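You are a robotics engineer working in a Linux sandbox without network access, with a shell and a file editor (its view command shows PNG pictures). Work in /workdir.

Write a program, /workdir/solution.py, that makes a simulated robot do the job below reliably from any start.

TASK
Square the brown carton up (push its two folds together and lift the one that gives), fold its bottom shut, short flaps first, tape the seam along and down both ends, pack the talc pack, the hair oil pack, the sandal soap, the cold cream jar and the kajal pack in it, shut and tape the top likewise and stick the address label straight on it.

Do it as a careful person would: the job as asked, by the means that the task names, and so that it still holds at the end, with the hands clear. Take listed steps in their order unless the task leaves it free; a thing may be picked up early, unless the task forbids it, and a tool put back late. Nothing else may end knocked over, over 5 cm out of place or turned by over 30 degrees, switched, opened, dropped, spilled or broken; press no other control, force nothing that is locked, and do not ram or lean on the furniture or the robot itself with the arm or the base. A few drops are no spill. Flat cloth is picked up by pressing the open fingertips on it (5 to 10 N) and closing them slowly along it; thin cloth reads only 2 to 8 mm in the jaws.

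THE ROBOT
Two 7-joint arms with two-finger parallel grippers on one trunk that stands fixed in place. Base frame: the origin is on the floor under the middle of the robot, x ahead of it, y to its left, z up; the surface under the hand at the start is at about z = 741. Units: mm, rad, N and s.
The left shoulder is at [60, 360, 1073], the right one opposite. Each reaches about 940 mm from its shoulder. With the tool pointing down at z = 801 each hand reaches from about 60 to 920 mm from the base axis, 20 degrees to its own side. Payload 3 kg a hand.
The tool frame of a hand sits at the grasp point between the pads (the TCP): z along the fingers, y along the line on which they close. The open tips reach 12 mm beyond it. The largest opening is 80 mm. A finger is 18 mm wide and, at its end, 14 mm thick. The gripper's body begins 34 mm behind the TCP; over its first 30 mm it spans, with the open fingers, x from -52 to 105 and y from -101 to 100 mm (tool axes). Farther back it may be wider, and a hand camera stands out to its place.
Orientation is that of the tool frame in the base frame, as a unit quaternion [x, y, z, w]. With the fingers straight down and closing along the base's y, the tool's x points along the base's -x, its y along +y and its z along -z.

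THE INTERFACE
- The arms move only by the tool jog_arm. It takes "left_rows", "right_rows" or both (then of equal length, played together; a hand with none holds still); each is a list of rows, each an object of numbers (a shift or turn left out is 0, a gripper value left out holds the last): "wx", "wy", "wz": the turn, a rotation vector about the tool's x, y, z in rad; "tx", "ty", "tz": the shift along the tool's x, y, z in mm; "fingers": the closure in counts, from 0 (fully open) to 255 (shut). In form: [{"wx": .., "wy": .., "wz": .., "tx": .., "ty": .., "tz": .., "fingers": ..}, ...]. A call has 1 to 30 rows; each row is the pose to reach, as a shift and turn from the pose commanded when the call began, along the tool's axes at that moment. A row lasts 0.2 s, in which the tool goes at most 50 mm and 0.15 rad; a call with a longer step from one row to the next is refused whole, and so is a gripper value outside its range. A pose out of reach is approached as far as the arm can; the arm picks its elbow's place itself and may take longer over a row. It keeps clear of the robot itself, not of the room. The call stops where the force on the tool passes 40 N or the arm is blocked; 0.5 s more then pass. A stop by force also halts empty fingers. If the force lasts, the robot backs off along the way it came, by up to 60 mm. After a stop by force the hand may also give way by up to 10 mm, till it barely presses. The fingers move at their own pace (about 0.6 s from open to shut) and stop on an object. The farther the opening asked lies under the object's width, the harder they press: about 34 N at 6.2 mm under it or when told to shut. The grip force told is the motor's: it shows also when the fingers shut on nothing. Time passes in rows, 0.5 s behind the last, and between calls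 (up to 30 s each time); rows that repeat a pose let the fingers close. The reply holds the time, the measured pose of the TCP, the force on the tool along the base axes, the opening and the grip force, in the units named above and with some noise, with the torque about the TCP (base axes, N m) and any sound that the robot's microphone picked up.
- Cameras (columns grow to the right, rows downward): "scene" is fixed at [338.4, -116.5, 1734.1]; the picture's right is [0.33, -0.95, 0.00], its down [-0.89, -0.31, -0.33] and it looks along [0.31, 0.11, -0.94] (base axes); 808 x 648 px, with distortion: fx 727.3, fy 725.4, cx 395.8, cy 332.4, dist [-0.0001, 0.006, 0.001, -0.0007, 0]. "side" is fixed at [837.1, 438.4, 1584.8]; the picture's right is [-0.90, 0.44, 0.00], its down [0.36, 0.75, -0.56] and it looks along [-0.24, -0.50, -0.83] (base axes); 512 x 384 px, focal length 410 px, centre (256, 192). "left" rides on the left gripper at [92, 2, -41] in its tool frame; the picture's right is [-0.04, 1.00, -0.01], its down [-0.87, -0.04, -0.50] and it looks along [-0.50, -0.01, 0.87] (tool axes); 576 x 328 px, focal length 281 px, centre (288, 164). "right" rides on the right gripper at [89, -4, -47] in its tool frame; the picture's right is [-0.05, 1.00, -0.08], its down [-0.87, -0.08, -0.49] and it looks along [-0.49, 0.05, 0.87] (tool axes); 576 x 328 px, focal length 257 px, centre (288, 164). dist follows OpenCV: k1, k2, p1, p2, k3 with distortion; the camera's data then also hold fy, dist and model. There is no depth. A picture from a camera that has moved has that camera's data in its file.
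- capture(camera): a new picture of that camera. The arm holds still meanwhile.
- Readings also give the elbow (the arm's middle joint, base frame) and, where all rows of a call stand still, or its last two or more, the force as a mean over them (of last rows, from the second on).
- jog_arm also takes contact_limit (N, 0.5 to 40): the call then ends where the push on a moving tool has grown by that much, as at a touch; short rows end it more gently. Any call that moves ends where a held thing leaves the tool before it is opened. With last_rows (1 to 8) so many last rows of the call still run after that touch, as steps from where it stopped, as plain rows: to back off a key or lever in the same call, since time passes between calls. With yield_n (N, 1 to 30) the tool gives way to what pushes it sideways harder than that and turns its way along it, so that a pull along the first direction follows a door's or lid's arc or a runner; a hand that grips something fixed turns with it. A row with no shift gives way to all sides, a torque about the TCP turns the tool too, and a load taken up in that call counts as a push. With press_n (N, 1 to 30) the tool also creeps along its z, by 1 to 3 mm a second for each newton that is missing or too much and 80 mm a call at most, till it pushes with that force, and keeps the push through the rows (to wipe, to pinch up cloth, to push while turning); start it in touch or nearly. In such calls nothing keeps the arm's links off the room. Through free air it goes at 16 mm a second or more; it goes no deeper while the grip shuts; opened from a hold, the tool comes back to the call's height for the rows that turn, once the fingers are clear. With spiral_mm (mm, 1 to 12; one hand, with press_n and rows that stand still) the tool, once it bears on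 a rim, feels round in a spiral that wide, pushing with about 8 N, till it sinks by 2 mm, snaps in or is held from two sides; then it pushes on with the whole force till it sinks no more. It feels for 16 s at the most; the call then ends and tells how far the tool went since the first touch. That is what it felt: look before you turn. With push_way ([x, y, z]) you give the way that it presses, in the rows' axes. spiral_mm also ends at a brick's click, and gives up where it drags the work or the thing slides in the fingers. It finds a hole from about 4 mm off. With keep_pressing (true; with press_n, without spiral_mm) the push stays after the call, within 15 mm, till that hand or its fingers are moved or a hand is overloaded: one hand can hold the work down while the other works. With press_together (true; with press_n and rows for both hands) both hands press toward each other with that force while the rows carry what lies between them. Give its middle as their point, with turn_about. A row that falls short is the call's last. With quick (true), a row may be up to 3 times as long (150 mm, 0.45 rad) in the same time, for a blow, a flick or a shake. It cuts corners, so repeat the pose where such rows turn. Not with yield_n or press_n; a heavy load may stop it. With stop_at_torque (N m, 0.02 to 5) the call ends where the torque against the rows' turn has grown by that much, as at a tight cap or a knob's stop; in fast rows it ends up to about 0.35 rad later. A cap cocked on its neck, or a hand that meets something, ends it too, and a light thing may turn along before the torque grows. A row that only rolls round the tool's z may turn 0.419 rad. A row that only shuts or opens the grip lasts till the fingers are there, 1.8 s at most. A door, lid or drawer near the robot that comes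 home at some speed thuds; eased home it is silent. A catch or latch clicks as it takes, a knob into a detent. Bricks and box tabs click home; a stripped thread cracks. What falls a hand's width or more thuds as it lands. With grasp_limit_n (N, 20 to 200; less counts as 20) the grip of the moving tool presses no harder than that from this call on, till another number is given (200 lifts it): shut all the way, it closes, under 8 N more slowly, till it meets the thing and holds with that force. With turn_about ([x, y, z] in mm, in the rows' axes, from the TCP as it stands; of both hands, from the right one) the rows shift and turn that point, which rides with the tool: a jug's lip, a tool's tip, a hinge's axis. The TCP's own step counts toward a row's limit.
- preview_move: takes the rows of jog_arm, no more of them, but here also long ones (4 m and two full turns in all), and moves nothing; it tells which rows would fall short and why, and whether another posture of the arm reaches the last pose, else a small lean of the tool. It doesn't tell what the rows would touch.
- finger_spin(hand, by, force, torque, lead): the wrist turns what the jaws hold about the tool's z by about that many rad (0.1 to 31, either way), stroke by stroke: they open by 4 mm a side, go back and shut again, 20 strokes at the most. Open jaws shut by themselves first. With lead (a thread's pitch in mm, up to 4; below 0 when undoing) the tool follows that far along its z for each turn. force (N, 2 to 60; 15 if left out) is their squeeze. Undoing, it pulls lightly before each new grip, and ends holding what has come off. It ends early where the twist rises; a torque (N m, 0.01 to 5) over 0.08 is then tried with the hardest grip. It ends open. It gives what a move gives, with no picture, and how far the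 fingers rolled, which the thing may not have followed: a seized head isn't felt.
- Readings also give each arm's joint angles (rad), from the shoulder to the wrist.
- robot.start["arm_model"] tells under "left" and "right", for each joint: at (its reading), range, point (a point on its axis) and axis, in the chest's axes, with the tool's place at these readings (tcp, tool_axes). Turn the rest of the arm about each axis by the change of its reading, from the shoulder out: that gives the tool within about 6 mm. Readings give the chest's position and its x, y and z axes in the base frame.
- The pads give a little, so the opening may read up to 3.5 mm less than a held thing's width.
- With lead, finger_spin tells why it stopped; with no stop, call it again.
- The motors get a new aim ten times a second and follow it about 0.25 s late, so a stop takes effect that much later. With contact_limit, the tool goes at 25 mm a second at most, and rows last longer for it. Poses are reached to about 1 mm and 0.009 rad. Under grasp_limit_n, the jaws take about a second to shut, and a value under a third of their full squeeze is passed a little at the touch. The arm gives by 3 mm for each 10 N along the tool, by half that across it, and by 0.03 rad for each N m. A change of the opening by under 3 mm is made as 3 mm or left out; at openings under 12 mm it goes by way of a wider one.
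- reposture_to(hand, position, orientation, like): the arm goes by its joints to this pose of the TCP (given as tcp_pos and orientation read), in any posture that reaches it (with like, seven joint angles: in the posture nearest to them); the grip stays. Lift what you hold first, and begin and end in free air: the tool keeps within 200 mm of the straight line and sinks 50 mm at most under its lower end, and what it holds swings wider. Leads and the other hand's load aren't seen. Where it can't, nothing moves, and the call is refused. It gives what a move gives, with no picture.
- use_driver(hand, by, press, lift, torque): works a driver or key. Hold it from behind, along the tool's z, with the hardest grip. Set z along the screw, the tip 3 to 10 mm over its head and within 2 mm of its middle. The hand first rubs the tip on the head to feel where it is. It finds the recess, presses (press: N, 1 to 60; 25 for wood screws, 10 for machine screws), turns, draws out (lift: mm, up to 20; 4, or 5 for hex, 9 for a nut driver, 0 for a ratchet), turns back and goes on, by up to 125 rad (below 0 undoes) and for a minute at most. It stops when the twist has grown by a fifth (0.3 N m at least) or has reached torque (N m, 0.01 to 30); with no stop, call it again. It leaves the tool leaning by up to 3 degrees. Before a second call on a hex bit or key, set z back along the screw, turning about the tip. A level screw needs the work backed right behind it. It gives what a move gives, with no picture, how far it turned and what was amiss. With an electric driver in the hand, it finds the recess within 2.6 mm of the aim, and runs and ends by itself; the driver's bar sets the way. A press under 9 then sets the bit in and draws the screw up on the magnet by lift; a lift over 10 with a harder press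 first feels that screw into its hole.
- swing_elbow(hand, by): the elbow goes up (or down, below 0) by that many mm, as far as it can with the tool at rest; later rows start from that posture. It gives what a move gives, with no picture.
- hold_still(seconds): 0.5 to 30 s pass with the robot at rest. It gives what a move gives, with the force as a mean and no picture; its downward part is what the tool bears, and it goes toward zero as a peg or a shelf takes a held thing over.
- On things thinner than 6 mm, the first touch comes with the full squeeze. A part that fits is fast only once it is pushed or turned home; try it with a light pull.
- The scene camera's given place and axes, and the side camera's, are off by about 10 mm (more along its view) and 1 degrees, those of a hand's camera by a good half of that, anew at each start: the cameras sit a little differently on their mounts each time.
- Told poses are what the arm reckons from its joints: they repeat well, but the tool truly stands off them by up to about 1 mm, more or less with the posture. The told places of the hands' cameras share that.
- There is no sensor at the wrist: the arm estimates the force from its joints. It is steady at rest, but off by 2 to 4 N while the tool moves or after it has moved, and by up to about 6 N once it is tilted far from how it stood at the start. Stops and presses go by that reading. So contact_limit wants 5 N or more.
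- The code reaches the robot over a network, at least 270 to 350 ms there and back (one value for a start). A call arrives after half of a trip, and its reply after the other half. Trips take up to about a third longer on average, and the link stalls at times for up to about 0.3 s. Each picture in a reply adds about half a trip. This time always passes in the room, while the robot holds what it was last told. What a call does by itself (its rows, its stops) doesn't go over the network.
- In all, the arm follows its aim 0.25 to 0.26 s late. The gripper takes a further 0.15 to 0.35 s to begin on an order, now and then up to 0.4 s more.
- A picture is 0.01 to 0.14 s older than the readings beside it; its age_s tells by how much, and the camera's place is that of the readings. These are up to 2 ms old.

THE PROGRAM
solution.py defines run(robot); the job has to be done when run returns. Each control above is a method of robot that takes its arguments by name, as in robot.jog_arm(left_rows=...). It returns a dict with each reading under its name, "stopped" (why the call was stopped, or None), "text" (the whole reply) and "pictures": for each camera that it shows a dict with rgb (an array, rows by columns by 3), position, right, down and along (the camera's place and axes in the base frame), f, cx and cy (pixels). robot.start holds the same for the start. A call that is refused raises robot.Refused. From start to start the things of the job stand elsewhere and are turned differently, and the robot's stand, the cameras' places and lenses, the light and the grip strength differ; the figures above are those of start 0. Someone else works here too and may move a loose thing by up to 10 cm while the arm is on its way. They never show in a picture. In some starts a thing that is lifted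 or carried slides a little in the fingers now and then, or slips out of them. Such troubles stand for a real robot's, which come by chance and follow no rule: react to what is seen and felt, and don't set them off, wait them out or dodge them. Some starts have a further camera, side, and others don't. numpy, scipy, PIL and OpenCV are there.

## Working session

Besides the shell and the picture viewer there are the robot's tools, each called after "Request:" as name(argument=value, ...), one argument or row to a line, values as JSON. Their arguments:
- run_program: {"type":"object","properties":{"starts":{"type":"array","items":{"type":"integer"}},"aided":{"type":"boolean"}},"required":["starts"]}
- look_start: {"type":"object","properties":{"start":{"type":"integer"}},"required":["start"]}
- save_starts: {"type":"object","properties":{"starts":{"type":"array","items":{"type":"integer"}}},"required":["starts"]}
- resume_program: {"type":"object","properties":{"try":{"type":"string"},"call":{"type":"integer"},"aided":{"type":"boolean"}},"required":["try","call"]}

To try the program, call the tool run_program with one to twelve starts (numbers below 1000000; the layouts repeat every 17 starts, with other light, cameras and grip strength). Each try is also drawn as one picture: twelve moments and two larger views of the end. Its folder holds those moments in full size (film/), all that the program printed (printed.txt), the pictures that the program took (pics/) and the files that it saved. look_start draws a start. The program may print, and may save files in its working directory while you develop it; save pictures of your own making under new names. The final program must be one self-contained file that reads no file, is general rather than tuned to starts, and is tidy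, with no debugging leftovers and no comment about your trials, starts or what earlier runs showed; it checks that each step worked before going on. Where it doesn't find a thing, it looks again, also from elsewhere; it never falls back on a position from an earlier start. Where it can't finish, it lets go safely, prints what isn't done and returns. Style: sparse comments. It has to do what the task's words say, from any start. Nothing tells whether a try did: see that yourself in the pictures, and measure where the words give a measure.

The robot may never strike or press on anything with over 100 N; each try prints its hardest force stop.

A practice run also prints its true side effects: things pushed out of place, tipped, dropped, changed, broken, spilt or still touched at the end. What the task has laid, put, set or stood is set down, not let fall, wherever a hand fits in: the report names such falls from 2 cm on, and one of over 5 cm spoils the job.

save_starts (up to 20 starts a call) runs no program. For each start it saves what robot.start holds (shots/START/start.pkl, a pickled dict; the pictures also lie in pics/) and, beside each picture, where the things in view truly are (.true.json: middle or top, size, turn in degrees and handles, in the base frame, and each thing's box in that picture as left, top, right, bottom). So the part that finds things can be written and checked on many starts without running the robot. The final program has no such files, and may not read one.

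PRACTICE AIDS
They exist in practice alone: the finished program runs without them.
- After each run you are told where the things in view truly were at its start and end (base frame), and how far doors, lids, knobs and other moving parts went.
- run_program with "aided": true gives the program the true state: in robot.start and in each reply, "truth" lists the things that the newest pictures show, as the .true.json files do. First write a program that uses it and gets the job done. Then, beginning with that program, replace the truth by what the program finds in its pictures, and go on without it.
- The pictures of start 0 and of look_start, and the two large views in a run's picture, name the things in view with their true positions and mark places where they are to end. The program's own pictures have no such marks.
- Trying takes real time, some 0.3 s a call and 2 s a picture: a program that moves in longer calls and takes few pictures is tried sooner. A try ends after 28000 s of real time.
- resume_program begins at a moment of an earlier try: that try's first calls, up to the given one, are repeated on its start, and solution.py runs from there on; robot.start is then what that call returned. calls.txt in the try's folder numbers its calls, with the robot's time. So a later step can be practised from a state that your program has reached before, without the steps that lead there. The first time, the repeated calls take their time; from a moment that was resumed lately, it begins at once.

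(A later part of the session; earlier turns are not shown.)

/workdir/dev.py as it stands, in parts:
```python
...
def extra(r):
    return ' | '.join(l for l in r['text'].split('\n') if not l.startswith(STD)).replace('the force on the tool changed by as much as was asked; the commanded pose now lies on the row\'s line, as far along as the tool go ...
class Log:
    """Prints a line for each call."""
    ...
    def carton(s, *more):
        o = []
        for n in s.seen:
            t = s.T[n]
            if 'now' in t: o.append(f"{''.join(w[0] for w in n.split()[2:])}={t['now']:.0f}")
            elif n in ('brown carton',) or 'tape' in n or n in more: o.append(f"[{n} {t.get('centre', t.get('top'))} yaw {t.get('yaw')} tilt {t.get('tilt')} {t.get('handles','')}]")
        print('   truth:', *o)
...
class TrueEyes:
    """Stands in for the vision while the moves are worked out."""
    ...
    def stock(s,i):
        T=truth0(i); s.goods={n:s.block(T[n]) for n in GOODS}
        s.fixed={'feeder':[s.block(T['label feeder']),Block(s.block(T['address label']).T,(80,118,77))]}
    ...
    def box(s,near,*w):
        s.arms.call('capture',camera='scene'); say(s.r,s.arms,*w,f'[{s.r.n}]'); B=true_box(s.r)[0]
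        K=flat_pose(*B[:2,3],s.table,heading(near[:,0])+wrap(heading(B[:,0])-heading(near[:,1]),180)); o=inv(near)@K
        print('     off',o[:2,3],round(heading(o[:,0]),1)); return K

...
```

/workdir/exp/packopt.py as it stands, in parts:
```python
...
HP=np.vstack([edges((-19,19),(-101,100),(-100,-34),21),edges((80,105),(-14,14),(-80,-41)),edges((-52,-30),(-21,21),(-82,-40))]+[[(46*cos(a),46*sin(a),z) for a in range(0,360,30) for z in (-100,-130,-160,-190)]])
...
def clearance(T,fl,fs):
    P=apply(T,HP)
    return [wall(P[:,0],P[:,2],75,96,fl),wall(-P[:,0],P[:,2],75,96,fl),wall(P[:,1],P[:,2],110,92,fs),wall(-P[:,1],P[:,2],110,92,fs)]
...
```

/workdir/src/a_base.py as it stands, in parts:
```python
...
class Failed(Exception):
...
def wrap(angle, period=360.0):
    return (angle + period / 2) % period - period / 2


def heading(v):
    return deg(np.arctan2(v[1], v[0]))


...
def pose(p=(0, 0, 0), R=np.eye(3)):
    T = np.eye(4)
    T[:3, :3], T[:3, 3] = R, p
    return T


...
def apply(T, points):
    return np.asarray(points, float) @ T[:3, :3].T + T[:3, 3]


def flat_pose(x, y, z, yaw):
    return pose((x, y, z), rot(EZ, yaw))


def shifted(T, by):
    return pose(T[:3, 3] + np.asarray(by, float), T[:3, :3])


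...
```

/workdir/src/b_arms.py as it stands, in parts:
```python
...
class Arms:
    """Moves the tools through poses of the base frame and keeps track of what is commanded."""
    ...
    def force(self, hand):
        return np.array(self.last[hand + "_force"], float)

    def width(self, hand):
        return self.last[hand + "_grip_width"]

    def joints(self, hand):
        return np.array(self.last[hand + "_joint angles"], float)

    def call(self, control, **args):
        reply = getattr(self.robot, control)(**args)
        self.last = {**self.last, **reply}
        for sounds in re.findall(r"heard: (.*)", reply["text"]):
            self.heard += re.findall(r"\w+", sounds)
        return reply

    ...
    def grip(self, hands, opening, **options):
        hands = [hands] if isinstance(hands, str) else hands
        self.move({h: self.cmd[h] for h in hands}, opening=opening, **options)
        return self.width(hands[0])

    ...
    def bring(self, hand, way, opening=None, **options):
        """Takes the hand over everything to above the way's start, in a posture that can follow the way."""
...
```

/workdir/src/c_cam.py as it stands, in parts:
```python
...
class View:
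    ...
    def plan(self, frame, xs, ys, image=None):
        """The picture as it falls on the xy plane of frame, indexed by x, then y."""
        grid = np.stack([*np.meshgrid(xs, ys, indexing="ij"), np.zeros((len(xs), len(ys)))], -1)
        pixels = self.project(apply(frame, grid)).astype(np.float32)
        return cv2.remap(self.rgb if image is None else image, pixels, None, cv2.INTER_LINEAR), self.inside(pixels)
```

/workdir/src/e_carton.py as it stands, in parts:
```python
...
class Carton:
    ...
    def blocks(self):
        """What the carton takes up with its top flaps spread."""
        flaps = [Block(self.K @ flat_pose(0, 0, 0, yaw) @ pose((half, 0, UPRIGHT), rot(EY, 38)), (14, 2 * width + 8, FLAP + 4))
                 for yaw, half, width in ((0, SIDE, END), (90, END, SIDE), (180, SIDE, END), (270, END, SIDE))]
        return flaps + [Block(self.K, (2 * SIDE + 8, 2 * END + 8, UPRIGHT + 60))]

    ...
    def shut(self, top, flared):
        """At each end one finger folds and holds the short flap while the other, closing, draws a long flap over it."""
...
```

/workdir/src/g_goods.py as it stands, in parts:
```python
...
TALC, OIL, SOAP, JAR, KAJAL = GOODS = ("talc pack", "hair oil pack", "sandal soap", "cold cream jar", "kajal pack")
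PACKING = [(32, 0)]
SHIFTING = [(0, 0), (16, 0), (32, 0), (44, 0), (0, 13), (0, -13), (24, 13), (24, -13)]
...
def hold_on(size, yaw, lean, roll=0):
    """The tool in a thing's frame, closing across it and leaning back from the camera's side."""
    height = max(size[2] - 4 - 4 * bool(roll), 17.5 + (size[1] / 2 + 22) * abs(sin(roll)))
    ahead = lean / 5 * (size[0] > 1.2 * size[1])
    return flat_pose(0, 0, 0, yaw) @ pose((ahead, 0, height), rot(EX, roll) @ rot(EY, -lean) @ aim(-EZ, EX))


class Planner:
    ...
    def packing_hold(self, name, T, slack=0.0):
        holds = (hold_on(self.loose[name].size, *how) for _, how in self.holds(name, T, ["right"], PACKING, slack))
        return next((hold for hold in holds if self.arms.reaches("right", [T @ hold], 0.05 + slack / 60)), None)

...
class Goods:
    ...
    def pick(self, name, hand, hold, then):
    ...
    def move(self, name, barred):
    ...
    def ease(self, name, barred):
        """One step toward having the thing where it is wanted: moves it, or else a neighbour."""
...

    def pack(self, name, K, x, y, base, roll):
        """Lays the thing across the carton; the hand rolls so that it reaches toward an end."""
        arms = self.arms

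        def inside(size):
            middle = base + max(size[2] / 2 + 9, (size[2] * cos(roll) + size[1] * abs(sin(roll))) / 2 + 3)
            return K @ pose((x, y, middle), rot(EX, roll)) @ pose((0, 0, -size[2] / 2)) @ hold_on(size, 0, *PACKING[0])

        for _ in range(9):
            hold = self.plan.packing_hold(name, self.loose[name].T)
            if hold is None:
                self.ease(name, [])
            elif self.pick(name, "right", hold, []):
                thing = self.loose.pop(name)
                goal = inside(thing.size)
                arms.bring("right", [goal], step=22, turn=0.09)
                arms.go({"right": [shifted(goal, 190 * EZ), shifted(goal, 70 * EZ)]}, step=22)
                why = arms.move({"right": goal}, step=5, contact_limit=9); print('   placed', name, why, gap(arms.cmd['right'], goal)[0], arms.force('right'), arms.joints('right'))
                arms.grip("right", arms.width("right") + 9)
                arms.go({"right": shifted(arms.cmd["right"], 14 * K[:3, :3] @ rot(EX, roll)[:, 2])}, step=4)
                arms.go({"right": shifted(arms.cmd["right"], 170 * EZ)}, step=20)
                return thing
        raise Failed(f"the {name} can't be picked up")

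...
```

View /workdir/v/m.png

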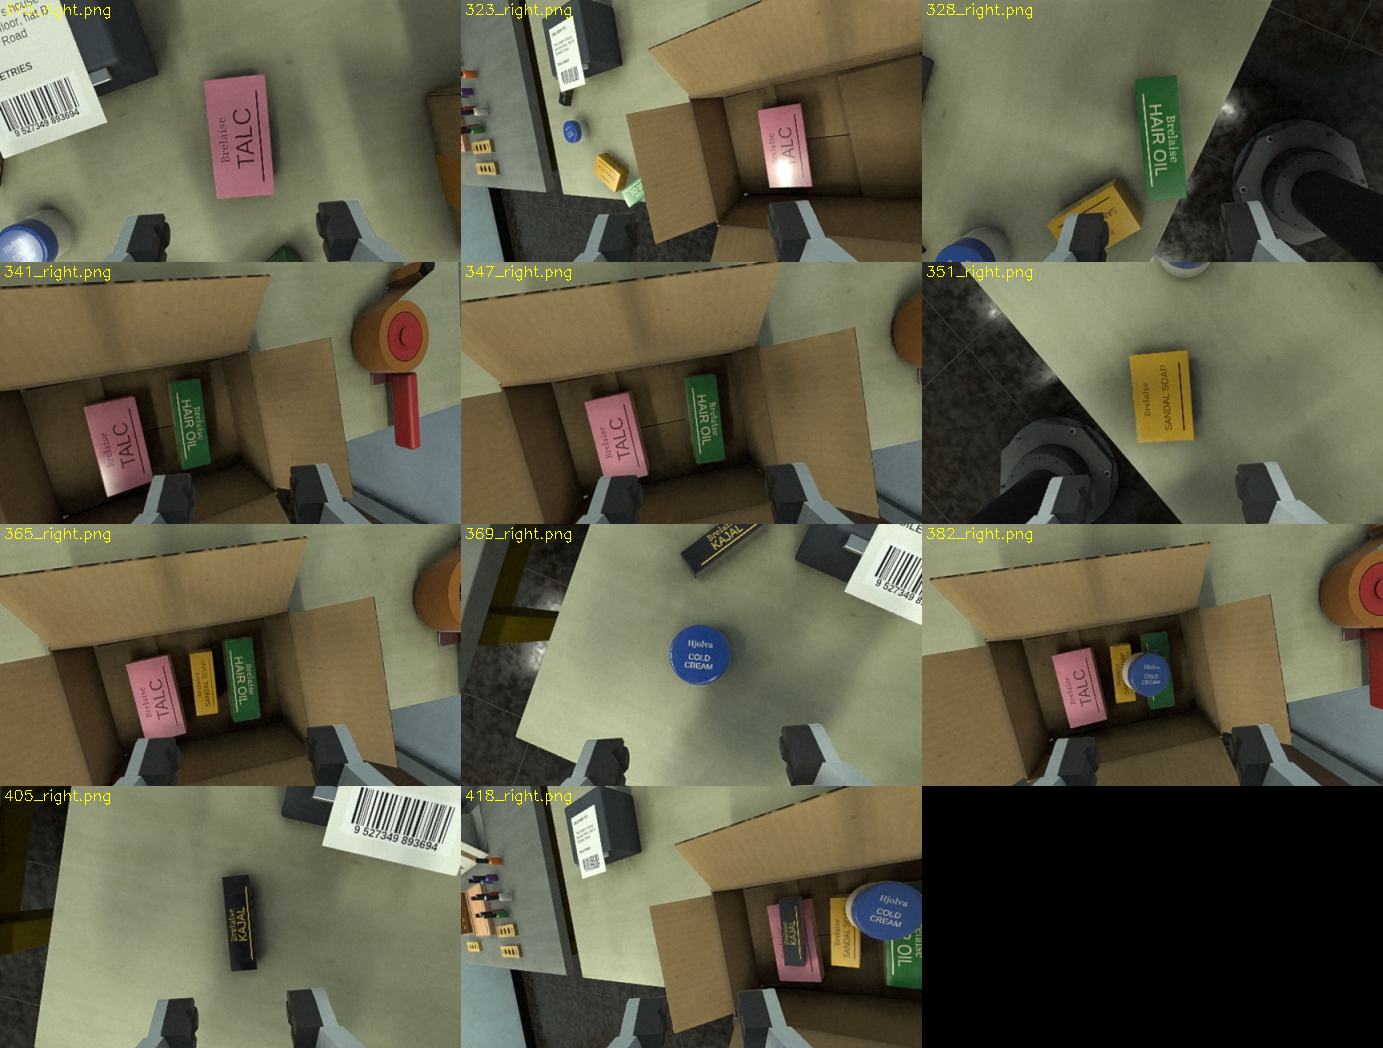

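```bash
cd /workdir
cat > /tmp/t3.py <<'EOF'
import sys; sys.path.insert(0,'/workdir/exp')
from packopt import *
for fl,fs in ((37,37),(42,42)):
    print(fl,fs)
    for name,y,z,roll in (('talc',-36,58,-20),('oil',34,61,18),('wide',0,44,0),('soap',0,47,0),('jar',5,70,3),('kajal',-48,74,-18)):
        o=[]
        for lean in (18,22,26):
            best=[]
            for x in range(-30,44,1):
                T=pose((x,y,z),rot(EX,roll)@rot(EY,-lean)@aim(-EZ,EX)); c=clearance(T,fl,fs); best.append((min(c[:2]),x,np.round(c).astype(int),round(apply(T,HP)[:,2].min())))
            o.append((lean,*max(best,key=lambda b:b[0])[1:]))
        print('  ',name,*[' '.join(map(str,v))+' |' for v in o])
EOF
python /tmp/t3.py
```

```text
37 37
   talc 18 0 [ 5  5 25  6] 48 | 22 7 [ 7  6 25  5] 46 | 26 15 [ 8  8 25  3] 44 |
   oil 18 1 [ 7  7  6 27] 55 | 22 8 [ 9  9  4 27] 53 | 26 15 [11 10  2 27] 51 |
   wide 18 -1 [ 3  2  9 10] 66 | 22 7 [ 4  5  9 10] 62 | 26 14 [ 6  6  9 10] 57 |
   soap 18 0 [ 4  5  9 10] 69 | 22 7 [ 6  6  9 10] 65 | 26 15 [ 7  8  9 10] 60 |
   jar 18 4 [14 15 10 14] 91 | 22 10 [17 17  9 14] 86 | 26 17 [19 19  8 14] 82 |
   kajal 18 3 [13 13 44  3] 68 | 22 10 [15 15 44  1] 66 | 26 17 [17 17 44  0] 64 |
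42 42
   talc 18 2 [ 6  7 25  9] 48 | 22 9 [ 8  8 25  7] 46 | 26 17 [10 10 25  5] 44 |
   oil 18 3 [ 8  9  8 27] 55 | 22 10 [10 10  6 27] 53 | 26 18 [12 12  4 27] 51 |
   wide 18 0 [ 4  3  9 10] 66 | 22 8 [ 6  6  9 10] 62 | 26 16 [ 8  8  9 10] 57 |
   soap 18 1 [ 5  5  9 10] 69 | 22 9 [ 7  8  9 10] 65 | 26 17 [ 9 10  9 10] 60 |
   jar 18 6 [16 17 11 14] 91 | 22 13 [19 20  9 14] 86 | 26 20 [22 21  8 14] 82 |
   kajal 18 5 [15 15 44  7] 68 | 22 12 [17 17 44  5] 66 | 26 19 [20 19 44  3] 64 |
```

```bash
cd /workdir && python - <<'EOF'
p='src/g_goods.py'; s=open(p).read()
s=s.replace("PACKING = [(32, 0)]","PACKING = [(22, 0)]").replace("max(size[2] - 4 - 4 * bool(roll), 17.5","max(size[2] - 2 - 6 * bool(roll), 17.0").replace("ahead = lean / 5 * (size[0]","ahead = max(lean - 22, 0) / 2 * (size[0]")
a=s.index("    def pack(self")
s=s[:a]+'''    def pack(self, name, carton, place, roll):
        """Lays the thing across the carton; the hand, which barely fits, rolls to reach toward an end."""
        arms = self.arms
        inside = pose(place, rot(EX, roll) @ rot(EY, -PACKING[0][0]) @ aim(-EZ, EX))
        for _ in range(9):
            hold = self.plan.packing_hold(name, self.loose[name].T)
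            if hold is None:
                self.ease(name, [])
            elif self.pick(name, "right", hold, []):
                thing = self.loose.pop(name)
                arms.bring("right", [carton.K @ inside], step=22, turn=0.09)
                arms.go({"right": shifted(carton.K @ inside, 170 * EZ)}, step=22)
                K = carton.K = self.eyes.box(carton.K, name)
                goal = K @ inside
                arms.go({"right": shifted(goal, 85 * EZ)}, step=22)
                why = arms.move({"right": goal}, step=5, contact_limit=12); print('   placed', name, bool(why), gap(arms.cmd['right'], goal)[0], arms.force('right'), arms.joints('right'))
                arms.grip("right", arms.width("right") + 8)
                arms.go({"right": shifted(arms.cmd["right"], 14 * K[:3, :3] @ rot(EX, roll)[:, 2])}, step=4)
                arms.go({"right": shifted(arms.cmd["right"], 170 * EZ)}, step=20)
                return thing
        raise Failed(f"the {name} can't be picked up")

    def widen(self, K):
        """Opens the fingers between the packs, to make a bed for the next."""
        arms = self.arms
        low = K @ pose((14, 5, 47), rot(EY, -26) @ aim(-EZ, EX))
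        arms.go({"right": [shifted(low, 150 * EZ), shifted(low, 90 * EZ)]}, step=25, opening=0)
        why = arms.move({"right": low}, step=5, contact_limit=12); print('   widen', bool(why))
        arms.go({"right": [arms.cmd["right"]] * 12}, opening=np.linspace(15, 68, 12))
        arms.grip("right", 55)
        arms.go({"right": shifted(low, 180 * EZ)}, step=20)
'''
open(p,'w').write(s)
EOF
cat > solution.py <<'EOF'
import sys; sys.path.insert(0,'/workdir')
from dev import *
def run(robot):
    robot = Log(robot, 2); A = Arms(robot); E=TrueEyes(A); E.table=733; E.stock(13); C=Carton(A,E); G=Gun(A,E); P=Goods(A,E)
    W=flat_pose(665,-280,E.table,8); robot.frame=W
    E.goods[TALC].T=flat_pose(740,0,733,-7); E.goods[KAJAL].T=flat_pose(780,240,733,-25)
    def where():
        A.call('capture',camera='right')
        print('   ',*[f"{n[:4]} {apply(inv(C.K),robot.T[n]['centre']).round()} {wrap(robot.T[n]['yaw']-heading(C.K[:,0]),180):.0f} t{robot.T[n]['tilt']}" for n in GOODS if n not in P.loose])
    try:
        C.K=E.box(W,'short'); E.fixed['carton']=C.blocks()
        for name,*at in ((TALC,(8,-36,58),-20),(OIL,(9,33,62),18),(SOAP,(8,5,47),0),(JAR,(15,6,68),2),(KAJAL,(8,-53,77),-22)):
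            P.pack(name,C,*at); C.K=E.box(C.K,'after'); where()
            if name==OIL: P.widen(C.K); C.K=E.box(C.K,'after'); where()
        robot.trace=(robot.n+6,robot.n+40); robot.frame=C.K
        C.shut(UPRIGHT,True); C.K=E.box(C.K,'shut')
    except Failed as e: print('FAILED',robot.n,e,extra(A.last))
EOF
sed -i "s/say(s.r,s.arms,\*w,f'\[{s.r.n}\]'); B=true_box(s.r)\[0\]/B,a,fl=true_box(s.r)/; s/print('     off',o\[:2,3\],round(heading(o\[:,0\]),1)); return K/print(*w,f'[{s.r.n}] a={a:.0f} yaw {heading(K[:,0]):.0f} off',o[:2,3],round(heading(o[:,0]),1),*[f'{k}{v}' for k,v in sorted(fl.items()) if abs(v)>1 and not (k[1]=='b' and v>87)]); return K/" dev.py
```

```text
(no output)
```

Request:
resume_program(
  try="062_start13",
  call=249,
  aided=true,
)

```text
start 13: the program ran to its end; ended at 978 s after 157 calls; force stops 1, the hardest at 44 N; side effects: parcel back top is still touched; picture: runs/063_start13/film.png
truly, at the start (base frame, mm): brown carton middle [754.0, -189.0, 735.0], turned -78.0 degrees; talc pack middle [846.0, -1.0, 747.0], turned -8.0 degrees; brown carton inside top [713.0, -198.0, 811.0], turned -78.0 degrees; hair oil pack middle [584.0, 14.0, 750.0], turned 125.0 degrees; sandal soap middle [597.0, 115.0, 746.0], turned 62.0 degrees; cold cream jar middle [683.0, 210.0, 751.0], turned -65.0 degrees; kajal pack middle [746.0, -17.0, 742.0], turned -84.0 degrees; address label middle [827.0, 122.0, 808.0], turned -84.0 degrees; brown carton front bottom flap middle [670.0, -207.0, 735.0], turned to 0.0 degrees (shut 90.0, open 0.0); brown carton left bottom flap middle [666.0, -172.0, 741.0], turned to 0.0 degrees (shut 90.0, open 0.0); brown carton back bottom flap middle [701.0, -353.0, 744.0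], turned to 0.0 degrees (shut 90.0, open 0.0); brown carton right bottom flap middle [712.0, -387.0, 737.0], turned to -0.0 degrees (shut 90.0, open 0.0); label feeder middle [853.0, 125.0, 770.0], turned -84.0 degrees; brown carton left wall middle [747.0, -155.0, 741.0], turned to 2.0 degrees (shut 90.0, open 0.0); brown carton back wall middle [785.0, -336.0, 744.0], turned to 178.0 degrees (shut 90.0, open 0.0); brown carton left top flap middle [828.0, -138.0, 741.0], turned to 0.0 degrees (shut 90.0, open 0.0)
truly, at the end (base frame, mm): brown carton middle [790.0, -266.0, 783.0], turned -85.0 degrees; talc pack middle [730.0, -344.0, 754.0], turned 5.0 degrees; brown carton inside top [713.0, -272.0, 741.0], turned -85.0 degrees; hair oil pack middle [714.0, -204.0, 757.0], turned -174.0 degrees; sandal soap middle [724.0, -269.0, 749.0], turned 6.0 degrees; cold cream jar middle [729.0, -267.0, 780.0], turned -94.0 degrees; kajal pack middle [730.0, -332.0, 778.0], turned 5.0 degrees; address label middle [827.0, 122.0, 808.0], turned -84.0 degrees; brown carton right top flap middle [719.0, -353.0, 845.0], turned to 61.3 degrees (shut 90.0, open 0.0); brown carton left top flap middle [709.0, -197.0, 845.0], turned to 61.6 degrees (shut 90.0, open 0.0); brown carton back top flap middle [636.0, -284.0, 869.0], turned to -1.4 degrees (shut 90.0, open 0.0); brown carton right wall middle [722.0, -386.0, 783.0], turned to 87.4 degrees (shut 90.0, open 0.0); brown carton left wall middle [705.0, -163.0, 783.0], turned to 87.4 degrees (shut 90.0, open 0.0); brown carton back wall middle [637.0, -284.0, 783.0], turned to 92.6 degrees (shut 90.0, open 0.0); brown carton front top flap middle [813.0, -264.0, 861.0], turned to -37.5 degrees (shut 90.0, open 0.0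); brown carton right bottom flap middle [718.0, -349.0, 738.0], turned to 89.7 degrees (shut 90.0, open 0.0)
truly, parts that move: brown carton front bottom flap turns from 90 (shut) to 0 (open) degrees: 0 at the start, 0 to 90.1 on the way, 90 at the end; brown carton left bottom flap turns from 90 (shut) to 0 (open) degrees: 0 at the start, 0 to 89.8 on the way, 89.7 at the end; brown carton back bottom flap turns from 90 (shut) to 0 (open) degrees: 0 at the start, 0 to 90.1 on the way, 90.1 at the end; brown carton right bottom flap turns from 90 (shut) to 0 (open) degrees: -0 at the start, -0 to 89.8 on the way, 89.7 at the end; brown carton left wall turns from 90 (shut) to 0 (open) degrees: 2 at the start, 2 to 87.5 on the way, 87.4 at the end; brown carton back wall turns from 90 (shut) to 0 (open) degrees: 178 at the start, 92.5 to 178 on the way, 92.6 at the end; brown carton left top flap turns from 90 (shut) to 0 (open) degrees: 0 at the start, -37.4 to 105.5 on the way, 61.6 at the end; brown carton right top flap turns from 90 (shut) to 0 (open) degrees: -36.5 at the start, -82.4 to 105.1 on the way, 61.3 at the end
-24 -99 129 F -1 -8 32 | a=87 20 -1 50 yaw104 xz0 zz90 bt37 lt98 rt90 
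[138] L -49 97 131 F -2 5 14 | R -48 -101 131 F -2 -11 19 | a=87 26 -2 50 yaw103 xz-0 zz90 bt-2 lt103 rt96 
[139] L -52 144 134 F -2 -1 3 | R -51 -144 134 F -1 -2 4 | a=87 26 -1 50 yaw102 xz-0 zz90 bt-3 lt59 rt55 
[140] L -25 96 132 F -4 1 13 | R -25 -96 131 F -0 -3 16 | a=87 52 9 50 yaw99 xz0 zz90 bt-3 lt98 rt99 
[141] L -11 94 113 F -11 3 22 | R -9 -97 105 F -3 -4 11 | a=87 59 2 50 yaw91 xz-0 zz90 bt20 lt88 rt103 
[142] L -17 94 131 F 1 -2 14 | R -16 -95 130 F -2 -3 19 | a=87 64 1 50 yaw91 xz-0 zz90 bt6 lt97 rt97 
[143] L -20 144 135 F -2 -1 4 | R -20 -144 135 F -0 -2 5 | a=87 65 2 50 yaw90 xz-0 zz90 bt5 lt60 rt87 
[144] L 74 96 119 F -3 3 11 | R 74 -98 118 F -3 -4 11 | a=87 64 -2 50 yaw92 xz-0 zz90 bt5 ft-38 lt104 rt102 
[145] L 51 95 131 F -7 5 17 | R 53 -97 132 F -12 -4 30 | a=87 72 -2 50 yaw93 xz0 zz90 bt5 lt94 rt88 
[146] L 74 96 122 F -0 1 12 | R 74 -97 121 F 3 -5 12 | a=87 65 -2 50 yaw92 xz0 zz90 bt5 ft-38 lt102 rt101 
[147] L 76 144 124 F -3 -1 3 | R 75 -144 124 F -1 -2 4 | a=87 61 -1 50 yaw92 xz0 zz90 bt4 ft-38 lt60 rt87 
[148] L 49 95 131 F -6 4 12 | R 51 -97 130 F -5 -2 16 | a=87 57 -2 50 yaw93 xz-0 zz90 bt-3 lt102 rt98 
[149] L 26 95 127 F -4 3 18 | R 28 -97 129 F -4 -4 32 | a=87 63 -2 50 yaw92 xz0 zz90 bt-3 lt95 rt88 
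[150] L 51 96 132 F 0 2 13 | R 51 -97 132 F -0 -3 18 | a=87 57 -2 50 yaw91 xz-0 zz90 bt-3 lt102 rt98 
[151] L 51 144 135 F -1 -1 3 | R 51 -144 135 F -2 -1 5 | a=87 54 -2 50 yaw91 xz0 zz90 bt-3 ft-38 lt60 rt60 
[152] L 25 96 132 F -3 3 13 | R 26 -96 131 F -2 -4 17 | a=87 40 2 50 yaw90 xz0 zz90 bt-3 lt100 rt99 
[153] L 9 96 105 F -1 1 9 | R 9 -96 105 F 2 -2 12 | a=87 43 2 50 yaw90 xz0 zz90 bt-3 lt106 rt105 
[154] L 18 95 131 F -2 1 15 | R 19 -96 130 F -1 -1 20 | a=87 42 2 50 yaw90 xz-0 zz90 bt-3 lt98 rt98 
[155] L 19 145 135 F -1 -1 4 | R 19 -144 135 F -1 1 5 | a=87 38 3 50 yaw91 xz-0 zz90 bt-3 lt62 rt61 
[156] L -0 83 201 F -1 1 4 | R -0 -82 201 F -0 -1 6 | a=87 38 3 50 yaw91 xz-0 zz90 bt-3 ft-38 lt62 rt61 
[157] L 1 79 186 F -2 -0 7 | R 2 -81 185 F 0 -1 14 | a=87 38 3 50 yaw91 xz0 zz90 bt-2 ft-38 lt62 rt61 STOP
FAILED 157 a move was stopped: stopped in row 9 (right hand): the force on the tool passed its limit at 44 N (the readings are from after the stop); the commanded pose is now the measured one stopped in row 9 (right hand): the force on the tool passed its limit at 44 N (the readings are from after the stop); the commanded pose is now the measured one
```

```bash
cd /workdir && wc -l src/*.py dev.py solution.py
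```

```text
   95 src/a_base.py
   88 src/a_kin.py
  145 src/b_arms.py
   47 src/c_cam.py
   44 src/d_shapes.py
  218 src/e_carton.py
  102 src/f_tape.py
  233 src/g_goods.py
  170 dev.py
   17 solution.py
 1159 total
```

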